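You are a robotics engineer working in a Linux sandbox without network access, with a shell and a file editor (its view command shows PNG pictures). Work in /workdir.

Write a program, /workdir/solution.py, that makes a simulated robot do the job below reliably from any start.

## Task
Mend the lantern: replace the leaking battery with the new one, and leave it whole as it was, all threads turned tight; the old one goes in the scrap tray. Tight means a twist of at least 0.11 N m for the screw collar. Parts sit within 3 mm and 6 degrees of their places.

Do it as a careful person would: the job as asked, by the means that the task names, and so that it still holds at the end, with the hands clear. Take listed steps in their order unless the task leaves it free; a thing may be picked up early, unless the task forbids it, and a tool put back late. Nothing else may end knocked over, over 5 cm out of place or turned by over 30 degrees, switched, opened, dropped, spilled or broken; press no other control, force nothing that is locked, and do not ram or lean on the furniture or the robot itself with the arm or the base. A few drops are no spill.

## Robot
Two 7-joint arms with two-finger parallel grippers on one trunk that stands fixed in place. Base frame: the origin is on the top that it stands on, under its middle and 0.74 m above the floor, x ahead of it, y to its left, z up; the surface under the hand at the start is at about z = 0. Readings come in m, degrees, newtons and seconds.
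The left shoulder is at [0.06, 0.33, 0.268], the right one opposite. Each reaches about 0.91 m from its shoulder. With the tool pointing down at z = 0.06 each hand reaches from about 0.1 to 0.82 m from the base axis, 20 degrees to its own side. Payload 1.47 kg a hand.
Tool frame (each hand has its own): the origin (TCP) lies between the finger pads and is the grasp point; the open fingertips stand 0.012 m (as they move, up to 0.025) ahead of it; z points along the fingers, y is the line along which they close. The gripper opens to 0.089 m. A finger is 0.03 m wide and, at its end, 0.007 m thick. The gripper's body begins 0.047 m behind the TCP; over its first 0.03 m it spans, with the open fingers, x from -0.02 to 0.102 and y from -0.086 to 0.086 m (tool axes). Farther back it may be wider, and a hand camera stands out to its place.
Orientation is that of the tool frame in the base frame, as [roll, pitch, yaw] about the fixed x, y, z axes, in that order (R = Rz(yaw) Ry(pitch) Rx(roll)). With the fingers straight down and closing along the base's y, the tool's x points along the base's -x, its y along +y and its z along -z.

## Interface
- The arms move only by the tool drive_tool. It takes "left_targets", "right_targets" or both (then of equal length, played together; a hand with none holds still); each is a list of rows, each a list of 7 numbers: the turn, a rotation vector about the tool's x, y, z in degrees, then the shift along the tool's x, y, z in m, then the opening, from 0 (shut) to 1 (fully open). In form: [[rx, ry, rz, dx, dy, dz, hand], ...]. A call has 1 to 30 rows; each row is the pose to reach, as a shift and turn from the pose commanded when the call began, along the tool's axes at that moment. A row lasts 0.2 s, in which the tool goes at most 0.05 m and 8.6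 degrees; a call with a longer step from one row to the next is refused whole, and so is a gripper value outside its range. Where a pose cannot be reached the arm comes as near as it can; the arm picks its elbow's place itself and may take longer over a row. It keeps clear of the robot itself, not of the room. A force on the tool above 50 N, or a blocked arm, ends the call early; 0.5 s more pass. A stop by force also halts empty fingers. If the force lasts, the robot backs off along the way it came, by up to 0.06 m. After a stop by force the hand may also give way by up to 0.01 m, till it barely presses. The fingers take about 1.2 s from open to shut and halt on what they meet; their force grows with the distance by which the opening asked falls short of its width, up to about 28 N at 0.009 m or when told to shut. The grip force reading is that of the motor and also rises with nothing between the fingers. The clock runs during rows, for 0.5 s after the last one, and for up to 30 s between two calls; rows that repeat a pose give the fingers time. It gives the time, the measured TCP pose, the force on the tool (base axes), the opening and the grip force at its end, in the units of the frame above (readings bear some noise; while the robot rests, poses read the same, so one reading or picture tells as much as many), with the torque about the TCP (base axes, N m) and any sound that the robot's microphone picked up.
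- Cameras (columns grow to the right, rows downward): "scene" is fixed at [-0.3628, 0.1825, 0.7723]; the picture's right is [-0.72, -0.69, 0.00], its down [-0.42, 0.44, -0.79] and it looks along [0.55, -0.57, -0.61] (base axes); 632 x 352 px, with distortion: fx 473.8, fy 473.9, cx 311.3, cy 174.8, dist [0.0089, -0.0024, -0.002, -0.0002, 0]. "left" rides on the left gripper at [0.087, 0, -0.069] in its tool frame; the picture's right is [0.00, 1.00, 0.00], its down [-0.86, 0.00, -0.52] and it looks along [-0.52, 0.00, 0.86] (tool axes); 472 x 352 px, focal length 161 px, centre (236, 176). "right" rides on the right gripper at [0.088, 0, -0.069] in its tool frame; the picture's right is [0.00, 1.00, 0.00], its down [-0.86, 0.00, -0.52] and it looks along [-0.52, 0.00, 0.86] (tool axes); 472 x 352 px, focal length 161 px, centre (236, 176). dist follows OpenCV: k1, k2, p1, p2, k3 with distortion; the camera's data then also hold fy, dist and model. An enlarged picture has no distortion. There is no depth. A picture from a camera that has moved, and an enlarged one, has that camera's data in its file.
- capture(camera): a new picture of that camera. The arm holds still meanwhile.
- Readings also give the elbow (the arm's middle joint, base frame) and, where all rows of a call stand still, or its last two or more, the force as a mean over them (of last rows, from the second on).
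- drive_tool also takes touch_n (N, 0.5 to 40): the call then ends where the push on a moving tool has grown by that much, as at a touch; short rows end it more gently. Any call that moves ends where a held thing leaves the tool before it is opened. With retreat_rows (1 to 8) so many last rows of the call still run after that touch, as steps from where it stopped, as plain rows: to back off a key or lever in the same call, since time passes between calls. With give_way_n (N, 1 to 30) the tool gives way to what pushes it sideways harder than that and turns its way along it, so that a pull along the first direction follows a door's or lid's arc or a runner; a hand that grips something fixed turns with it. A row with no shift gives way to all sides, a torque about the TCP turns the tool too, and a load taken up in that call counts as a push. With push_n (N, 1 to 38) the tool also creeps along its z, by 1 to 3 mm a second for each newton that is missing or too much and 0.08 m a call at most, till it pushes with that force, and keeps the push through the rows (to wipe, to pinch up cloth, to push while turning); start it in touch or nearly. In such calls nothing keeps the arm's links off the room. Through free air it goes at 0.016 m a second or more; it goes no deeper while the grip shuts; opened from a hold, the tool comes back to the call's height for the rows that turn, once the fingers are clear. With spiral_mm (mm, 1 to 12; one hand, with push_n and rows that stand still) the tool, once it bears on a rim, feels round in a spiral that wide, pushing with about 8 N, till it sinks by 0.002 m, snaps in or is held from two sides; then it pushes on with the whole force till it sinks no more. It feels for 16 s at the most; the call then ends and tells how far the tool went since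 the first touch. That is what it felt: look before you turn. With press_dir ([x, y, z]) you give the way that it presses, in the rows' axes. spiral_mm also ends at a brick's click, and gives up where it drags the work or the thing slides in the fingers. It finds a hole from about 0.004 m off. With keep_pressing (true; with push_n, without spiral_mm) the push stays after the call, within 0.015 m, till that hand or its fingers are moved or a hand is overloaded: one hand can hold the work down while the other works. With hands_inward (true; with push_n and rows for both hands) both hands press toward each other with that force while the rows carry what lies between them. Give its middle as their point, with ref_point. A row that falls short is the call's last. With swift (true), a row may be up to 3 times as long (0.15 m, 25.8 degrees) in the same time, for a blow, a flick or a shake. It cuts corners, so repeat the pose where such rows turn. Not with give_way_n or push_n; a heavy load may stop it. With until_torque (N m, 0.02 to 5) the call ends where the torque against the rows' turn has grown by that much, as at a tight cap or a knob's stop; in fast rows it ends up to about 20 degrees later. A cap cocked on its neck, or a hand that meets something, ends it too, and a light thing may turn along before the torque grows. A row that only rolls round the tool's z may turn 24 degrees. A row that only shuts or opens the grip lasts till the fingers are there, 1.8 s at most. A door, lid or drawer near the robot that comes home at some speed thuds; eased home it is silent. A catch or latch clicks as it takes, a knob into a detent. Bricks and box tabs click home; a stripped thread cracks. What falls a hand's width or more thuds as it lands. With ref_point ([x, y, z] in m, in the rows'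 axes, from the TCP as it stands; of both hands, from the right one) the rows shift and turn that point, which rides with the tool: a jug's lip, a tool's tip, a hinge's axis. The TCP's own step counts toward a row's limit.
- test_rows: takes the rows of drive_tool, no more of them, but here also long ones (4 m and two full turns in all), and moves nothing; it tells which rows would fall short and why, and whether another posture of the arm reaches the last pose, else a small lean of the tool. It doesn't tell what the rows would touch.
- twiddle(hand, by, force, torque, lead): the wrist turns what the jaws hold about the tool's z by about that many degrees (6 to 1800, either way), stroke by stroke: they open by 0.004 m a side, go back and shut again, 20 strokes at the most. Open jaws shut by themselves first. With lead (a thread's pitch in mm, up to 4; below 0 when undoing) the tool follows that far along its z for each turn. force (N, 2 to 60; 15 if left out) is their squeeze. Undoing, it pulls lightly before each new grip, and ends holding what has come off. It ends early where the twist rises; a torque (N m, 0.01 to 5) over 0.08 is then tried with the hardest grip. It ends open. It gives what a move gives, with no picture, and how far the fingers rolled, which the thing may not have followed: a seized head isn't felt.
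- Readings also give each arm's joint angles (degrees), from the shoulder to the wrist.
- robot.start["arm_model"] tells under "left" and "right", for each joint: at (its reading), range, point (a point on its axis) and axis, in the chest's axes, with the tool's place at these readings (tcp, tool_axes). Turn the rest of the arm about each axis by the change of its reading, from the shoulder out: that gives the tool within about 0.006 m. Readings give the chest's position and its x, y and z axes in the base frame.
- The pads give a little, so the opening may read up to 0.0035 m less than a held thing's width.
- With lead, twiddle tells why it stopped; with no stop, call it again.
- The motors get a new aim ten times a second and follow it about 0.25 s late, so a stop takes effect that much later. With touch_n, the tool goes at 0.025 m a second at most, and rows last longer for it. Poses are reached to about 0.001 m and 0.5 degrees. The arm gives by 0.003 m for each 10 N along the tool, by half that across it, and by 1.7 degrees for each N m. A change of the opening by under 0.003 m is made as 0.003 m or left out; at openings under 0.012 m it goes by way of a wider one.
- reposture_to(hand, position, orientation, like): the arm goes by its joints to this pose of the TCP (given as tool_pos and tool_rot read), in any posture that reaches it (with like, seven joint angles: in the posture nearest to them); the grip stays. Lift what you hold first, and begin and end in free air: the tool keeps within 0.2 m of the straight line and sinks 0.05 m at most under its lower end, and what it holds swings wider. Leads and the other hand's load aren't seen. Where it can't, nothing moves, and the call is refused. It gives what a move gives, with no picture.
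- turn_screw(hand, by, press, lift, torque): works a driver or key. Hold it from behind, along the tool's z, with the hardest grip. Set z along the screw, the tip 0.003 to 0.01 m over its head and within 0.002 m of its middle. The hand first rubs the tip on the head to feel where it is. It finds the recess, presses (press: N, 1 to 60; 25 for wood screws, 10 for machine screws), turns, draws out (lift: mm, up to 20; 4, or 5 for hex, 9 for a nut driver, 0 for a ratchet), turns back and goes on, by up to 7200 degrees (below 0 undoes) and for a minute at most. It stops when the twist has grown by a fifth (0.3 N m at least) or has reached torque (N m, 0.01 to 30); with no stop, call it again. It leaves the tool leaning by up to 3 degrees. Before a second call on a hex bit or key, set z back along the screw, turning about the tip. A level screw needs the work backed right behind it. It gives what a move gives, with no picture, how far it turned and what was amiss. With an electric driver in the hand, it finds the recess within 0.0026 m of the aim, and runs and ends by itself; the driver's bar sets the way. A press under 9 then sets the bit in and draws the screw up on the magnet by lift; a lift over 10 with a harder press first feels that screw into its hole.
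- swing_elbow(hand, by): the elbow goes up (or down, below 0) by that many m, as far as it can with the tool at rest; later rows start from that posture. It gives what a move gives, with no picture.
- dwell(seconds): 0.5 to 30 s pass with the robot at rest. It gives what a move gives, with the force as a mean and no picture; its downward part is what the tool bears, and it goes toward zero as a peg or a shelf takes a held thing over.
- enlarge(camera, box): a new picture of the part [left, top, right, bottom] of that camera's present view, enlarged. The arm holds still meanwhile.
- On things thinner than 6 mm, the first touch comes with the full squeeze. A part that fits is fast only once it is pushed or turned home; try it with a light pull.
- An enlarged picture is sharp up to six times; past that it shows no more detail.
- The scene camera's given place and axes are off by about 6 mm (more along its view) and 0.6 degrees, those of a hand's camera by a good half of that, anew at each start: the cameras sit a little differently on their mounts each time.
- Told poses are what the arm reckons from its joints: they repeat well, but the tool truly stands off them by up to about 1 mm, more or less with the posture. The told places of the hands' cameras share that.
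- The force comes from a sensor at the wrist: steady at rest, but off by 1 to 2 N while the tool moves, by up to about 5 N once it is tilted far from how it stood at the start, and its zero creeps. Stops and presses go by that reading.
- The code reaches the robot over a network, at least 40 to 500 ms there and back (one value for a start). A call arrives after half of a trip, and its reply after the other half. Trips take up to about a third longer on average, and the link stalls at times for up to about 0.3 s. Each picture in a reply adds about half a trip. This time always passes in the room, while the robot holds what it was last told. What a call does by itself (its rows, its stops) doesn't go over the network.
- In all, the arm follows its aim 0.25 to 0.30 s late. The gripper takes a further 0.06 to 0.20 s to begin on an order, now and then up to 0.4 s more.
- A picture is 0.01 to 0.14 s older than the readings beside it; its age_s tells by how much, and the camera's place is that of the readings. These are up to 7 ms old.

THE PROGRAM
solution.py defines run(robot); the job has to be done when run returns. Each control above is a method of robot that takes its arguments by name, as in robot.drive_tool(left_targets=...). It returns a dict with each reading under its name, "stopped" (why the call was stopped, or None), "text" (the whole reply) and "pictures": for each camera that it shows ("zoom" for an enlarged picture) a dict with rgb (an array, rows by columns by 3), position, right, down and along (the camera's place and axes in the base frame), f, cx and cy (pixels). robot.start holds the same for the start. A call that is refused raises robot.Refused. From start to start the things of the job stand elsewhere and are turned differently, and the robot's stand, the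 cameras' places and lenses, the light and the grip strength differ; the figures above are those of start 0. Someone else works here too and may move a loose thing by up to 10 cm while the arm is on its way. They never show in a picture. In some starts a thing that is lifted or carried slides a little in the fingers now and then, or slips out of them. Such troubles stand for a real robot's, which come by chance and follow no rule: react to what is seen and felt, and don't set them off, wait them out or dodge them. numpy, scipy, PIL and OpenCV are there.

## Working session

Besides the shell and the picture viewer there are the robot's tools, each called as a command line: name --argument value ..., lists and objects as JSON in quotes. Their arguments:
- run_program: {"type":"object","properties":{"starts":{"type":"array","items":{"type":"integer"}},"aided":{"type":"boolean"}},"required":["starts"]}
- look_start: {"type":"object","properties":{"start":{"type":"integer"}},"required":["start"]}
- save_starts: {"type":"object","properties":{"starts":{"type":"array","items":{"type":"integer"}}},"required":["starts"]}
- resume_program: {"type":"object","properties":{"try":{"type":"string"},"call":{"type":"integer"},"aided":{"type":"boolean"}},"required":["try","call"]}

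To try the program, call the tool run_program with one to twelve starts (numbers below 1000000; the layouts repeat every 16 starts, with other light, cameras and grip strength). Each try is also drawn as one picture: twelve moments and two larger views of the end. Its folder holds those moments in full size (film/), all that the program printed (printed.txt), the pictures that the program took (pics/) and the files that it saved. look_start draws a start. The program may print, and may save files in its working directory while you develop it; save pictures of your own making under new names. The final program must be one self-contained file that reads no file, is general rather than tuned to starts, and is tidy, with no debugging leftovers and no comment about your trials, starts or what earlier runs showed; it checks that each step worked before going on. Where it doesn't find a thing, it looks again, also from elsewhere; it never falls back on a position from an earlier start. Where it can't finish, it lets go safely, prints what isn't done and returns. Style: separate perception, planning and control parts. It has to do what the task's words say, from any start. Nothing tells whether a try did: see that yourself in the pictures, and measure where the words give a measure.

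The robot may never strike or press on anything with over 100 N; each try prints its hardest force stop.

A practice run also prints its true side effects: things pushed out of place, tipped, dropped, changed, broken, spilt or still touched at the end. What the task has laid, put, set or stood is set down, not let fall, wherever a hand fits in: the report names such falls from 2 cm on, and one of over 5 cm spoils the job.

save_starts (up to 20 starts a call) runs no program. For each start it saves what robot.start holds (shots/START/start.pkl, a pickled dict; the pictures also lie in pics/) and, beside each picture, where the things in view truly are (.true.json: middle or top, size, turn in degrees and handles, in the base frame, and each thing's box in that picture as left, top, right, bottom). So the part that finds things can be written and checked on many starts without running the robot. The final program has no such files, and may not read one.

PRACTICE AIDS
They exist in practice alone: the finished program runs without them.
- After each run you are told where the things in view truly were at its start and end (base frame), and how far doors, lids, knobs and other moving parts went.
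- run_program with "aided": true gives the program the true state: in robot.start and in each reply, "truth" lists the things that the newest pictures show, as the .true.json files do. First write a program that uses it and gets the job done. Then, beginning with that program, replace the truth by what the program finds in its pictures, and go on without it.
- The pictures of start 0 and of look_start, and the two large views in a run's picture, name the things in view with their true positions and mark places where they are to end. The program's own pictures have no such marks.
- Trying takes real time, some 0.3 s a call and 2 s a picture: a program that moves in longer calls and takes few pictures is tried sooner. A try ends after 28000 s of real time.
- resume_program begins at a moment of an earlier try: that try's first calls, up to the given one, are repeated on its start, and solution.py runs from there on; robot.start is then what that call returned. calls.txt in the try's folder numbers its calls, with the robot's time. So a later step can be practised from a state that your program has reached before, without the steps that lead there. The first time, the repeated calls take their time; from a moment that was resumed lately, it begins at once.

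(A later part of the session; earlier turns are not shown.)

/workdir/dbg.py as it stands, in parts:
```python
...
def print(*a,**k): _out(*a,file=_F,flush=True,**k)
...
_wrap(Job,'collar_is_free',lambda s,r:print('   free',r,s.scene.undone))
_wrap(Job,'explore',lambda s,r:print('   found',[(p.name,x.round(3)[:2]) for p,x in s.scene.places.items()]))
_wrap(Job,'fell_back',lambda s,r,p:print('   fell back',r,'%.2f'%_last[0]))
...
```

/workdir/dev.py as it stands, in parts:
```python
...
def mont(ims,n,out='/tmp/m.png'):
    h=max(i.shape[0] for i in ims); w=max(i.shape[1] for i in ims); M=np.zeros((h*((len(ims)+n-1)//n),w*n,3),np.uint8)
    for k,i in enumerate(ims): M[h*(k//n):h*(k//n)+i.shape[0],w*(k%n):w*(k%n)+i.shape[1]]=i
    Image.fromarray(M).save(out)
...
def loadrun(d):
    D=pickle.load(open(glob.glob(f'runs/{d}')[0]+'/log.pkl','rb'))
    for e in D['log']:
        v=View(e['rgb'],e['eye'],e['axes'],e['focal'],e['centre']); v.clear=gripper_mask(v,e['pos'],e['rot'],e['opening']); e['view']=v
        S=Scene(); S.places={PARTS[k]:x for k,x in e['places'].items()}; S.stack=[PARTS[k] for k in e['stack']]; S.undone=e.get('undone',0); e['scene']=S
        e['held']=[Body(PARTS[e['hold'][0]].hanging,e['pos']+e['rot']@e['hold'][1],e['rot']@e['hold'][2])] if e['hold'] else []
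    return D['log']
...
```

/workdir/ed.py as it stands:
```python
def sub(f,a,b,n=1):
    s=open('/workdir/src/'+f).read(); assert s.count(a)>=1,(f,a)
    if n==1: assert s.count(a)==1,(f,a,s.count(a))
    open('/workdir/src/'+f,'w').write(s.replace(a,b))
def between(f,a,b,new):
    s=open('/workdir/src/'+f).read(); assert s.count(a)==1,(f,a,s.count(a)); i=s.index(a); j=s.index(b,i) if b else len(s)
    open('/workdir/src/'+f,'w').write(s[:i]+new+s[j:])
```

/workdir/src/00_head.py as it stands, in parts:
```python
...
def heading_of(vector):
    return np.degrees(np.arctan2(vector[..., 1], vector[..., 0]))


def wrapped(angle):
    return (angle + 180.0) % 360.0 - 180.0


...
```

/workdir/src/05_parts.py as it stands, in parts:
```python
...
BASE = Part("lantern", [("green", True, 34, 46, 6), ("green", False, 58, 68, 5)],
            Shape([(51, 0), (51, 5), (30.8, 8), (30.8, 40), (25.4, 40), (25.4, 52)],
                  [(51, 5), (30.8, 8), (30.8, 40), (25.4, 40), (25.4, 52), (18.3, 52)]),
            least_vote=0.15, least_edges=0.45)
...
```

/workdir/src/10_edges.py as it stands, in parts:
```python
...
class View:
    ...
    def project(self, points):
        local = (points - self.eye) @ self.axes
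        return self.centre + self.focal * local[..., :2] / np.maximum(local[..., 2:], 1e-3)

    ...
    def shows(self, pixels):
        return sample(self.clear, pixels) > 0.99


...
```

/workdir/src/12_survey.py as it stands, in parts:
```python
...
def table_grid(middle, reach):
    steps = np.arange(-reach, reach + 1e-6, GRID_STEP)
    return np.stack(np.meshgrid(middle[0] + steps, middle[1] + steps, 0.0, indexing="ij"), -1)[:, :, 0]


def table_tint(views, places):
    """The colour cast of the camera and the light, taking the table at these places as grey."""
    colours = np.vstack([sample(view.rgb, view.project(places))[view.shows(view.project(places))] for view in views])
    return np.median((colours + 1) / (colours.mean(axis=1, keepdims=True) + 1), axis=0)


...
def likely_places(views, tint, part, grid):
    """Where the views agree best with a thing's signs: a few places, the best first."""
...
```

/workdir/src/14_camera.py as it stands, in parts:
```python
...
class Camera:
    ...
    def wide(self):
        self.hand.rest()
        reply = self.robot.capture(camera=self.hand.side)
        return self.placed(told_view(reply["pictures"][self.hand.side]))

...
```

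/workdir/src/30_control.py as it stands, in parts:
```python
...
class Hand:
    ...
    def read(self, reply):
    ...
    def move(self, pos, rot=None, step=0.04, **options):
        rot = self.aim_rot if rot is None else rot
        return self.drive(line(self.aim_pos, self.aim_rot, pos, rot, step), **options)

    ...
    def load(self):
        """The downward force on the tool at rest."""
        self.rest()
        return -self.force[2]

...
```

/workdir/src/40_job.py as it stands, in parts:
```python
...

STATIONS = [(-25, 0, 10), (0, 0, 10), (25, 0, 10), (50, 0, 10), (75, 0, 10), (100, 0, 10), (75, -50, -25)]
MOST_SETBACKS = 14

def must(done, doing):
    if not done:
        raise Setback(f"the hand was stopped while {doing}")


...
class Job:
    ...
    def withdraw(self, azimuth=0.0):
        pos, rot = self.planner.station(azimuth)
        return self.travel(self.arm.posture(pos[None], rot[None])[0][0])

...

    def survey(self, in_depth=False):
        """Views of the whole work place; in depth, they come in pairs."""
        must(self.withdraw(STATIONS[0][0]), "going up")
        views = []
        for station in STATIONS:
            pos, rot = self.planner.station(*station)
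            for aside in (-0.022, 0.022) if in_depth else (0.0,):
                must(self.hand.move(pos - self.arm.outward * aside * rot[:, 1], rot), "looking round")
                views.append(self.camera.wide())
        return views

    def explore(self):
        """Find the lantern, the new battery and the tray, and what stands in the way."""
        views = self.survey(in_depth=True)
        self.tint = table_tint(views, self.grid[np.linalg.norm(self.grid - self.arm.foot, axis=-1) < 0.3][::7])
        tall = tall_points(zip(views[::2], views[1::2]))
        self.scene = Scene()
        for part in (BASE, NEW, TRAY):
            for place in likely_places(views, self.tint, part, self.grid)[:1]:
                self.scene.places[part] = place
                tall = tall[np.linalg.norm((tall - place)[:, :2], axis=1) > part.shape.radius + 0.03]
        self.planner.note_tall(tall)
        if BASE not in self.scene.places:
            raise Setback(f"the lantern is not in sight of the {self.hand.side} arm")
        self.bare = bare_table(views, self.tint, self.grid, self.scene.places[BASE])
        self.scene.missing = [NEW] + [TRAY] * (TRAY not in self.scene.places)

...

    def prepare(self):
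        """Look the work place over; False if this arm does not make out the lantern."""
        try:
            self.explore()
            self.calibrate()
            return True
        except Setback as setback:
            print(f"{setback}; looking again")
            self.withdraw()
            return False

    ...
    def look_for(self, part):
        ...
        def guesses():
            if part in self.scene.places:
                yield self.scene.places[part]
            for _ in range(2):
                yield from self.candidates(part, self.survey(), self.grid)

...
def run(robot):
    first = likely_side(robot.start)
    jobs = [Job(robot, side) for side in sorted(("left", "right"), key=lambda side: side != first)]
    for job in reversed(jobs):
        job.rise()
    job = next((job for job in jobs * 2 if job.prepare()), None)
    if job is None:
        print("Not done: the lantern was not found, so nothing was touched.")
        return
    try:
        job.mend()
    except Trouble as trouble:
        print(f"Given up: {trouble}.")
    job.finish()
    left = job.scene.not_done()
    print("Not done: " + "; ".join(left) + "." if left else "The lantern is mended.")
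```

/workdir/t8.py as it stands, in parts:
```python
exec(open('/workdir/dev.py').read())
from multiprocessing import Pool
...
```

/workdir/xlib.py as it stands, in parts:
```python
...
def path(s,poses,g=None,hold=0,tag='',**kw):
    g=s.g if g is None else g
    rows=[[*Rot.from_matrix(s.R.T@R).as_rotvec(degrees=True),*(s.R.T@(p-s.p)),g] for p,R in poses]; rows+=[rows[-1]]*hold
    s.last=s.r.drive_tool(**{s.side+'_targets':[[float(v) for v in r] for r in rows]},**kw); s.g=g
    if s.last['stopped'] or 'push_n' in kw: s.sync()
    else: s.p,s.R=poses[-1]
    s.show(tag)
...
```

```bash
cd /workdir && ls runs | tr '\n' ' '; cat > /tmp/a.py <<'E'
exec(open('/workdir/dev.py').read())
def test(V,foot):
    grid=table_grid(foot+[0.1,0,0],0.42); tint=table_tint(V,grid[np.linalg.norm(grid-foot,axis=-1)<0.3][::7])
    out=[]
    for v in (0.15,0.3,0.45): out.append([p[:2].round(3) for p in likely_places(V,tint,replace(BASE,least_vote=v),grid)])
    return out[0],[len(o) for o in out]
for d in sorted(glob.glob('runs/022_*')+glob.glob('runs/019_start6*')+glob.glob('runs/01[78]_start47')):
    L=loadrun(d[5:]); foot=np.array([0.06,0.33*np.sign(L[3]['pos'][1]),0])
    print(d,L[14]['scene'].places[BASE][:2].round(3),test([e['view'] for e in L[:6]],foot))
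    if d.endswith('71'): print('  wrong arm',test([e['view'] for e in L[17:23]],foot*[1,-1,1]))
E
python /tmp/a.py
```

```text
002_start1 003_start6 004_start7 005_start9 006_start7 007_start7 008_start7 009_start7 010_start7 011_start0 011_start11 011_start13 011_start3 012_start0 013_start16 013_start18 013_start20 013_start21 013_start25 013_start27 013_start29 013_start30 014_start7 015_start7 016_start32 016_start34 016_start35 016_start38 017_start32 017_start33 017_start34 017_start35 017_start36 017_start37 017_start38 017_start40 018_start32 018_start36 018_start41 018_start42 018_start43 018_start44 018_start45 018_start46 018_start47 018_start49 018_start50 018_start51 019_start50 019_start52 019_start53 019_start54 019_start55 019_start56 019_start57 019_start58 019_start59 019_start60 019_start61 019_start62 020_start0 020_start1 020_start10 020_start11 020_start2 020_start3 020_start4 020_start5 020_start6 020_start7 020_start8 020_start9 021_start0 021_start1 021_start11 021_start12 021_start13 021_start14 021_start2 021_start3 021_start4 021_start5 021_start7 021_start8 022_start64 022_start65 022_start66 022_start67 022_start68 022_start69 022_start70 022_start71 022_start72 022_start73 022_start74 022_start75 runs/018_start47 [ 0.263 -0.492] ([array([ 0.258, -0.492]), array([ 0.179, -0.486]), array([ 0.301, -0.473])], [3, 2, 1])
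runs/019_start60 [ 0.259 -0.386] ([array([ 0.261, -0.385]), array([ 0.312, -0.374]), array([ 0.175, -0.344])], [3, 1, 1])
runs/019_start61 [ 0.083 -0.502] ([array([ 0.086, -0.5  ]), array([-0.085, -0.55 ]), array([-0.068, -0.586])], [3, 3, 1])
runs/019_start62 [0.198 0.38 ] ([array([0.196, 0.381]), array([-0.119,  0.458]), array([-0.131,  0.538])], [3, 3, 1])
runs/022_start64 [ 0.296 -0.371] ([array([ 0.293, -0.369]), array([ 0.343, -0.361]), array([ 0.209, -0.389])], [3, 1, 1])
runs/022_start65 [ 0.208 -0.402] ([array([ 0.203, -0.398]), array([ 0.244, -0.421]), array([ 0.247, -0.379])], [3, 1, 1])
runs/022_start66 [0.295 0.324] ([array([0.294, 0.325]), array([-0.155,  0.504]), array([-0.193,  0.483])], [3, 2, 1])
runs/022_start67 [0.2   0.379] ([array([0.198, 0.379]), array([-0.14 ,  0.516]), array([0.24 , 0.391])], [3, 2, 1])
runs/022_start68 [ 0.204 -0.388] ([array([ 0.209, -0.386]), array([ 0.253, -0.379]), array([ 0.098, -0.34 ])], [3, 1, 1])
runs/022_start69 [0.216 0.296] ([array([0.212, 0.298]), array([-0.135,  0.497]), array([0.254, 0.304])], [3, 1, 1])
runs/022_start70 [ 0.225 -0.382] ([array([ 0.228, -0.38 ]), array([ 0.271, -0.369]), array([ 0.26 , -0.418])], [3, 1, 1])
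runs/022_start71 [0.322 0.482] ([array([0.322, 0.482]), array([-0.128,  0.451]), array([0.259, 0.477])], [3, 2, 1])
  wrong arm ([], [0, 0, 0])
runs/022_start72 [0.234 0.305] ([array([0.236, 0.306]), array([0.281, 0.306]), array([-0.132,  0.463])], [3, 1, 1])
runs/022_start73 [ 0.284 -0.442] ([array([ 0.284, -0.44 ]), array([ 0.208, -0.418]), array([ 0.333, -0.439])], [3, 1, 1])
runs/022_start74 [ 0.25  -0.436] ([array([ 0.252, -0.436]), array([ 0.303, -0.431]), array([ 0.282, -0.474])], [3, 1, 1])
runs/022_start75 [0.053 0.494] ([array([0.047, 0.497]), array([-0.14 ,  0.489]), array([-0.139,  0.444])], [3, 3, 1])
```

```bash
cd /workdir && cat > /tmp/a.py <<'E'
exec(open('/workdir/dev.py').read())
for d in ['019_start58','019_start54','019_start52','019_start60','019_start61','019_start57']:
    L=pickle.load(open(f'runs/{d}/log.pkl','rb'))['log']; out=[]; last=None
    for k,e in enumerate(L[16:],16):
        T=e['truth']
        if 'lamp unit' not in T: continue
        hd=heading_of(e['rot'][:,1])+90; held=e['hold'] and e['hold'][0]=='lamp unit'
        near=np.linalg.norm(np.array(T['lamp unit']['centre'])-e['pos'])<0.05
        if held or near or k in(16,len(L)-1): out.append('%d%s L%d R%s B%d rel%.0f'%(k,'H' if held else '',T['lamp unit']['yaw'],T.get('reflector',{}).get('yaw'),T['lantern base']['yaw'],wrapped(T['lamp unit']['yaw']-hd)))
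    print(d,' | '.join(out))
E
python /tmp/a.py
```

```text
019_start58 16 L-102 R-102.0 B-102 rel-148 | 24 L-101 R-101.0 B-101 rel-117 | 25H L-28 R-28.0 B-101 rel-118 | 41 L-28 R-28.0 B-101 rel-133 | 42H L-101 R-101.0 B-101 rel-133 | 43H L-101 R-101.0 B-101 rel-133 | 44H L-101 R-101.0 B-101 rel-133 | 45H L-101 R-101.0 B-101 rel-133 | 56 L-101 R-101.0 B-102 rel-22
019_start54 16 L-42 R-42.0 B-42 rel-84 | 24 L-41 R-41.0 B-41 rel-23 | 25H L-70 R-70.0 B-41 rel-23 | 41 L-69 R-69.0 B-41 rel-22 | 42H L-40 R-40.0 B-41 rel-22 | 43H L-40 R-40.0 B-41 rel-22 | 44H L-40 R-40.0 B-41 rel-22 | 45H L-40 R-40.0 B-41 rel-22 | 56 L-46 R-46.0 B-47 rel18
019_start52 16 L-74 R-74.0 B-74 rel-112 | 24 L-74 R-74.0 B-74 rel-23 | 25H L-103 R-103.0 B-74 rel-23 | 41 L-103 R-103.0 B-74 rel-38 | 42H L-74 R-74.0 B-74 rel-38 | 43H L-74 R-74.0 B-74 rel-38 | 44H L-74 R-74.0 B-74 rel-38 | 45H L-74 R-74.0 B-74 rel-38 | 56 L-75 R-76.0 B-76 rel14
019_start60 16 L-153 R-153.0 B-153 rel148 | 24 L-150 R-149.0 B-149 rel-90 | 25H L163 R163.0 B-149 rel-89 | 41 L163 R163.0 B-149 rel-89 | 42H L-150 R-150.0 B-149 rel-89 | 43H L-150 R-150.0 B-149 rel-89 | 44H L-150 R-150.0 B-149 rel-89 | 45H L-150 R-150.0 B-149 rel-89 | 56 L-152 R-152.0 B-152 rel-48
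019_start61 16 L-150 R-150.0 B-150 rel-128 | 24 L-150 R-149.0 B-150 rel-67 | 25H L-114 R-114.0 B-150 rel-67 | 41 L-114 R-114.0 B-150 rel-67 | 42H L-150 R-150.0 B-150 rel-67 | 43H L-150 R-150.0 B-150 rel-67 | 44H L-150 R-150.0 B-150 rel-67 | 45H L-150 R-150.0 B-150 rel-67 | 56 L-156 R-155.0 B-155 rel-128
019_start57 16 L-118 R-118.0 B-118 rel-165 | 24 L-117 R-118.0 B-118 rel-120 | 25H L-161 R-161.0 B-118 rel-121 | 41 L-161 R-161.0 B-118 rel-121 | 42H L-118 R-118.0 B-118 rel-120 | 43H L-118 R-118.0 B-118 rel-120 | 44H L-118 R-118.0 B-118 rel-120 | 45H L-118 R-118.0 B-118 rel-120 | 56 L-123 R-122.0 B-122 rel-30
```

```bash
cd /workdir && cat > /tmp/a.py <<'E'
exec(open('/workdir/dev.py').read())
L=loadrun('022_start74'); ims=[]
for k,e in enumerate(L):
    if e['hold'] and e['hold'][0]=='lamp unit': print(k,'hand',(heading_of(e['rot'][:,1])+90).round(1),'spin',heading_of(e['held'][0].rot[:,0]).round(1),e['opening'])
mont([cv2.resize(L[k]['rgb'],(420,315)) for k in (24,25,26,41,42,44)],3)
E
python /tmp/a.py
```

```text
25 hand 90.2 spin 73.6 0.0157
42 hand 31.8 spin 0.2 0.016
43 hand 31.8 spin 0.1 0.016
44 hand 31.8 spin 0.1 0.016
45 hand 31.8 spin 0.1 0.016
```

View /tmp/m.png

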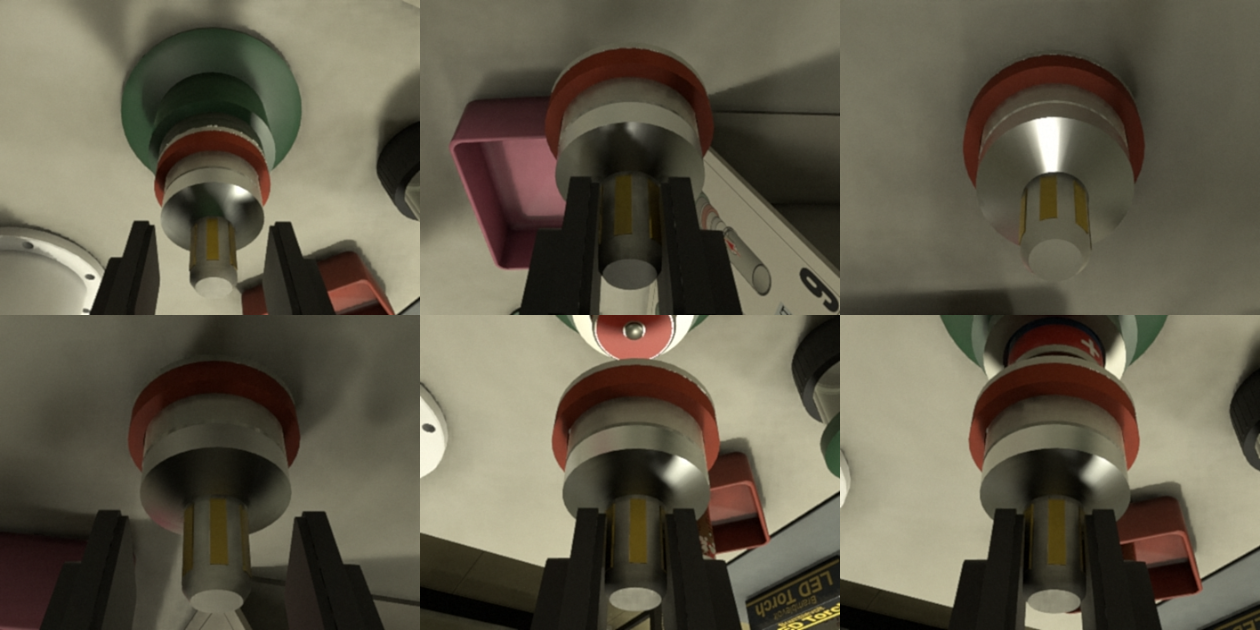

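```bash
cd /workdir && cat > /tmp/e.py <<'E'
import sys; sys.path.insert(0,'/workdir')
from ed import *
sub('40_job.py','''STATIONS = [(-25, 0, 10), (0, 0, 10), (25, 0, 10), (50, 0, 10), (75, 0, 10), (100, 0, 10), (75, -50, -25)]
''','''FRONT_STATIONS = [(-25, 0, 10), (0, 0, 10), (25, 0, 10)]
SIDE_STATIONS = [(50, 0, 10), (75, 0, 10), (100, 0, 10), (75, -50, -25)]
''')
between('40_job.py','    def survey(self, in_depth=False):','        tall = tall_points','''    def survey(self, stations, in_depth=False):
        """Views of the work place; in depth, they come in pairs."""
        must(self.withdraw(stations[0][0]), "going up")
        views = []
        for station in stations:
            pos, rot = self.planner.station(*station)
            for aside in (-0.022, 0.022) if in_depth else (0.0,):
                must(self.hand.move(pos - self.arm.outward * aside * rot[:, 1], rot), "looking round")
                views.append(self.camera.wide())
        return views

    def explore(self, last_resort):
        """Find the lantern, the new battery and the tray, and what stands in the way.

        Only an arm with the work beside it is sure to have room there, so it first looks from the front.
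        """
        views = self.survey(FRONT_STATIONS, in_depth=True)
        near = self.grid[np.linalg.norm(self.grid - self.arm.foot, axis=-1) < 0.3][::7]
        if last_resort or likely_places(views, table_tint(views, near), BASE, self.grid):
            views += self.survey(SIDE_STATIONS, in_depth=True)
        self.tint = table_tint(views, near)
''')
sub('40_job.py','def prepare(self):','def prepare(self, last_resort):')
sub('40_job.py','            self.explore()\n','            self.explore(last_resort)\n')
sub('40_job.py','self.survey(), self.grid)','self.survey(FRONT_STATIONS + SIDE_STATIONS), self.grid)')
sub('40_job.py','''    job = next((job for job in jobs * 2 if job.prepare()), None)
''','''    turns = [(jobs[0], False), (jobs[1], False), (jobs[0], True), (jobs[1], False)]
    job = next((job for job, last_resort in turns if job.prepare(last_resort)), None)
''')
E
python /tmp/e.py; sed -i "s/_wrap(Job,'explore',lambda s,r:/_wrap(Job,'explore',lambda s,r,*a:/" dbg.py
for d in runs/020_* runs/021_*; do if grep -q "INJECT drop \(top\|lamp\)" $d/dbg.txt; then echo "## $d $(grep INJECT $d/dbg.txt)"; tail -1 $d/dbg.txt | tr ';' '\n' | grep -v batt | tr '\n' ';'; echo; fi; done
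```

```text
## runs/021_start13 INJECT drop lamp unit 0.60 height 0.106
lantern base [0.082, -0.501, 0.026] -150.0 0; screw collar [0.185, -0.607, 0.014] -103.0 0; lantern globe [0.185, -0.606, 0.031] -133.0 0; lantern hood [0.185, -0.606, 0.071] -133.0 0; lamp unit [0.142, -0.564, 0.03] -120.0 0; seal ring [0.142, -0.564, 0.007] -113.0 0; reflector [0.142, -0.564, 0.029] -121.0 0; ;
## runs/021_start2 INJECT drop top 0.94 height 0.146
lantern base [0.299, 0.323, 0.026] 123.0 0; screw collar [0.299, 0.323, 0.057] 147.0 0; lantern globe [0.299, 0.323, 0.094] 128.0 0; lantern hood [0.299, 0.323, 0.134] 128.0 0; lamp unit [0.299, 0.323, 0.082] 123.0 0; seal ring [0.299, 0.323, 0.059] 123.0 0; reflector [0.298, 0.323, 0.081] 124.0 0; ;
## runs/021_start3 INJECT drop top 0.83 height 0.146
lantern base [0.201, 0.382, 0.026] 72.0 0; screw collar [0.201, 0.382, 0.057] 103.0 0; lantern globe [0.201, 0.381, 0.094] 77.0 0; lantern hood [0.201, 0.381, 0.134] 77.0 0; lamp unit [0.201, 0.382, 0.082] 67.0 0; seal ring [0.201, 0.382, 0.059] 71.0 0; reflector [0.2, 0.382, 0.081] 71.0 0; ;
## runs/021_start5 INJECT drop top 0.42 height 0.146
lantern base [0.214, 0.307, 0.026] 113.0 0; screw collar [0.214, 0.307, 0.063] 133.0 0; lantern globe [0.213, 0.307, 0.094] 94.0 0; lantern hood [0.213, 0.307, 0.134] 92.0 0; lamp unit [0.213, 0.307, 0.082] 100.0 0; seal ring [0.213, 0.307, 0.059] 103.0 0; reflector [0.214, 0.307, 0.081] 95.0 0; ;
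## runs/021_start7 INJECT drop lamp unit 0.68 height 0.106
lantern base [0.321, 0.479, 0.026] 81.0 0; screw collar [0.352, 0.309, 0.014] 71.0 0; lantern globe [0.352, 0.309, 0.031] 48.0 0; lantern hood [0.352, 0.309, 0.071] 48.0 0; lamp unit [0.285, 0.333, 0.019] 66.0 107; seal ring [0.298, 0.326, 0.025] 63.0 107; reflector [0.282, 0.335, 0.019] 66.0 106; ;
## runs/021_start8 INJECT drop top 0.67 height 0.146
lantern base [0.235, 0.305, 0.026] 68.0 0; screw collar [0.353, 0.134, 0.029] 15.0 90; lantern globe [0.351, 0.144, 0.027] 17.0 86; lantern hood [0.36, 0.105, 0.03] 17.0 86; lamp unit [0.234, 0.305, 0.082] 68.0 0; seal ring [0.234, 0.305, 0.059] 68.0 0; reflector [0.234, 0.305, 0.081] 68.0 0; ;
```

```bash
cd /workdir && cat > /tmp/a.py <<'E'
exec(open('/workdir/dev.py').read())
ims=[]
for d,n in (('021_start7','lamp unit'),('021_start8','lantern globe')):
    L=loadrun(d); c=np.array(L[-1]['truth'][n]['centre']); print(d,len(L),L[-1]['truth'][n],[ (k,L[-1]['truth'][k]['centre']) for k in ('screw collar','lantern hood')])
    cand=[]
    for k,e in enumerate(L):
        if k<20 or np.linalg.norm(np.array(e['truth'][n]['centre'])-c)>0.004: continue
        v=e['view']; u=v.project(c); s=v.focal/((c-v.eye)@v.axes[:,2])
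        if v.shows(u) and s>0: cand.append((s,k,u))
    cand.sort(key=lambda x:-x[0]); print([(k,round(s)) for s,k,u in cand])
    wide=[c for c in cand if L[c[1]]['focal']<170]
    for s,k,u in cand[:2]+wide[:1]+wide[-1:]:
        r=0.075*s; M=np.array([[160/r,0,160-u[0]*160/r],[0,160/r,160-u[1]*160/r]]); ims.append(cv2.warpAffine(L[k]['rgb'],M,(320,320),flags=cv2.INTER_CUBIC))
mont(ims,4)
E
python /tmp/a.py
```

```text
021_start7 138 {'name': 'lamp unit', 'centre': [0.285, 0.333, 0.019], 'size': [0.051, 0.051, 0.059], 'yaw': 66.0, 'tilt': 107, 'foot_top_z': [-0.018, 0.057]} [('screw collar', [0.352, 0.309, 0.014]), ('lantern hood', [0.352, 0.309, 0.071])]
[(73, 6115), (120, 6099), (110, 4690), (33, 4623), (63, 4602), (28, 4564), (32, 4531), (115, 4250), (117, 4250), (68, 4238), (36, 4235), (70, 4173), (38, 3980), (25, 3860), (125, 3721), (72, 1322), (119, 1318), (109, 1119), (62, 1111), (124, 1064), (82, 1051), (129, 1023), (77, 940), (35, 938), (134, 812), (114, 785), (67, 782), (26, 713), (30, 644), (45, 533), (92, 531), (99, 446), (52, 446), (47, 433), (94, 433), (87, 357), (40, 357), (39, 351), (86, 350), (89, 336), (42, 336)]
021_start8 123 {'name': 'lantern globe', 'centre': [0.351, 0.144, 0.027], 'size': [0.051, 0.051, 0.062], 'yaw': 17.0, 'tilt': 86, 'foot_top_z': [-0.011, 0.065]} [('screw collar', [0.353, 0.134, 0.029]), ('lantern hood', [0.36, 0.105, 0.03])]
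[(21, 3650), (34, 3012), (29, 2979), (31, 2718), (24, 2687), (27, 1048), (73, 955), (22, 954), (32, 710), (68, 479), (49, 472), (83, 468), (100, 466), (119, 408), (36, 403), (87, 403), (105, 386), (88, 386), (37, 386), (54, 384), (89, 354), (38, 354), (39, 320), (90, 319), (110, 315), (59, 314)]
```

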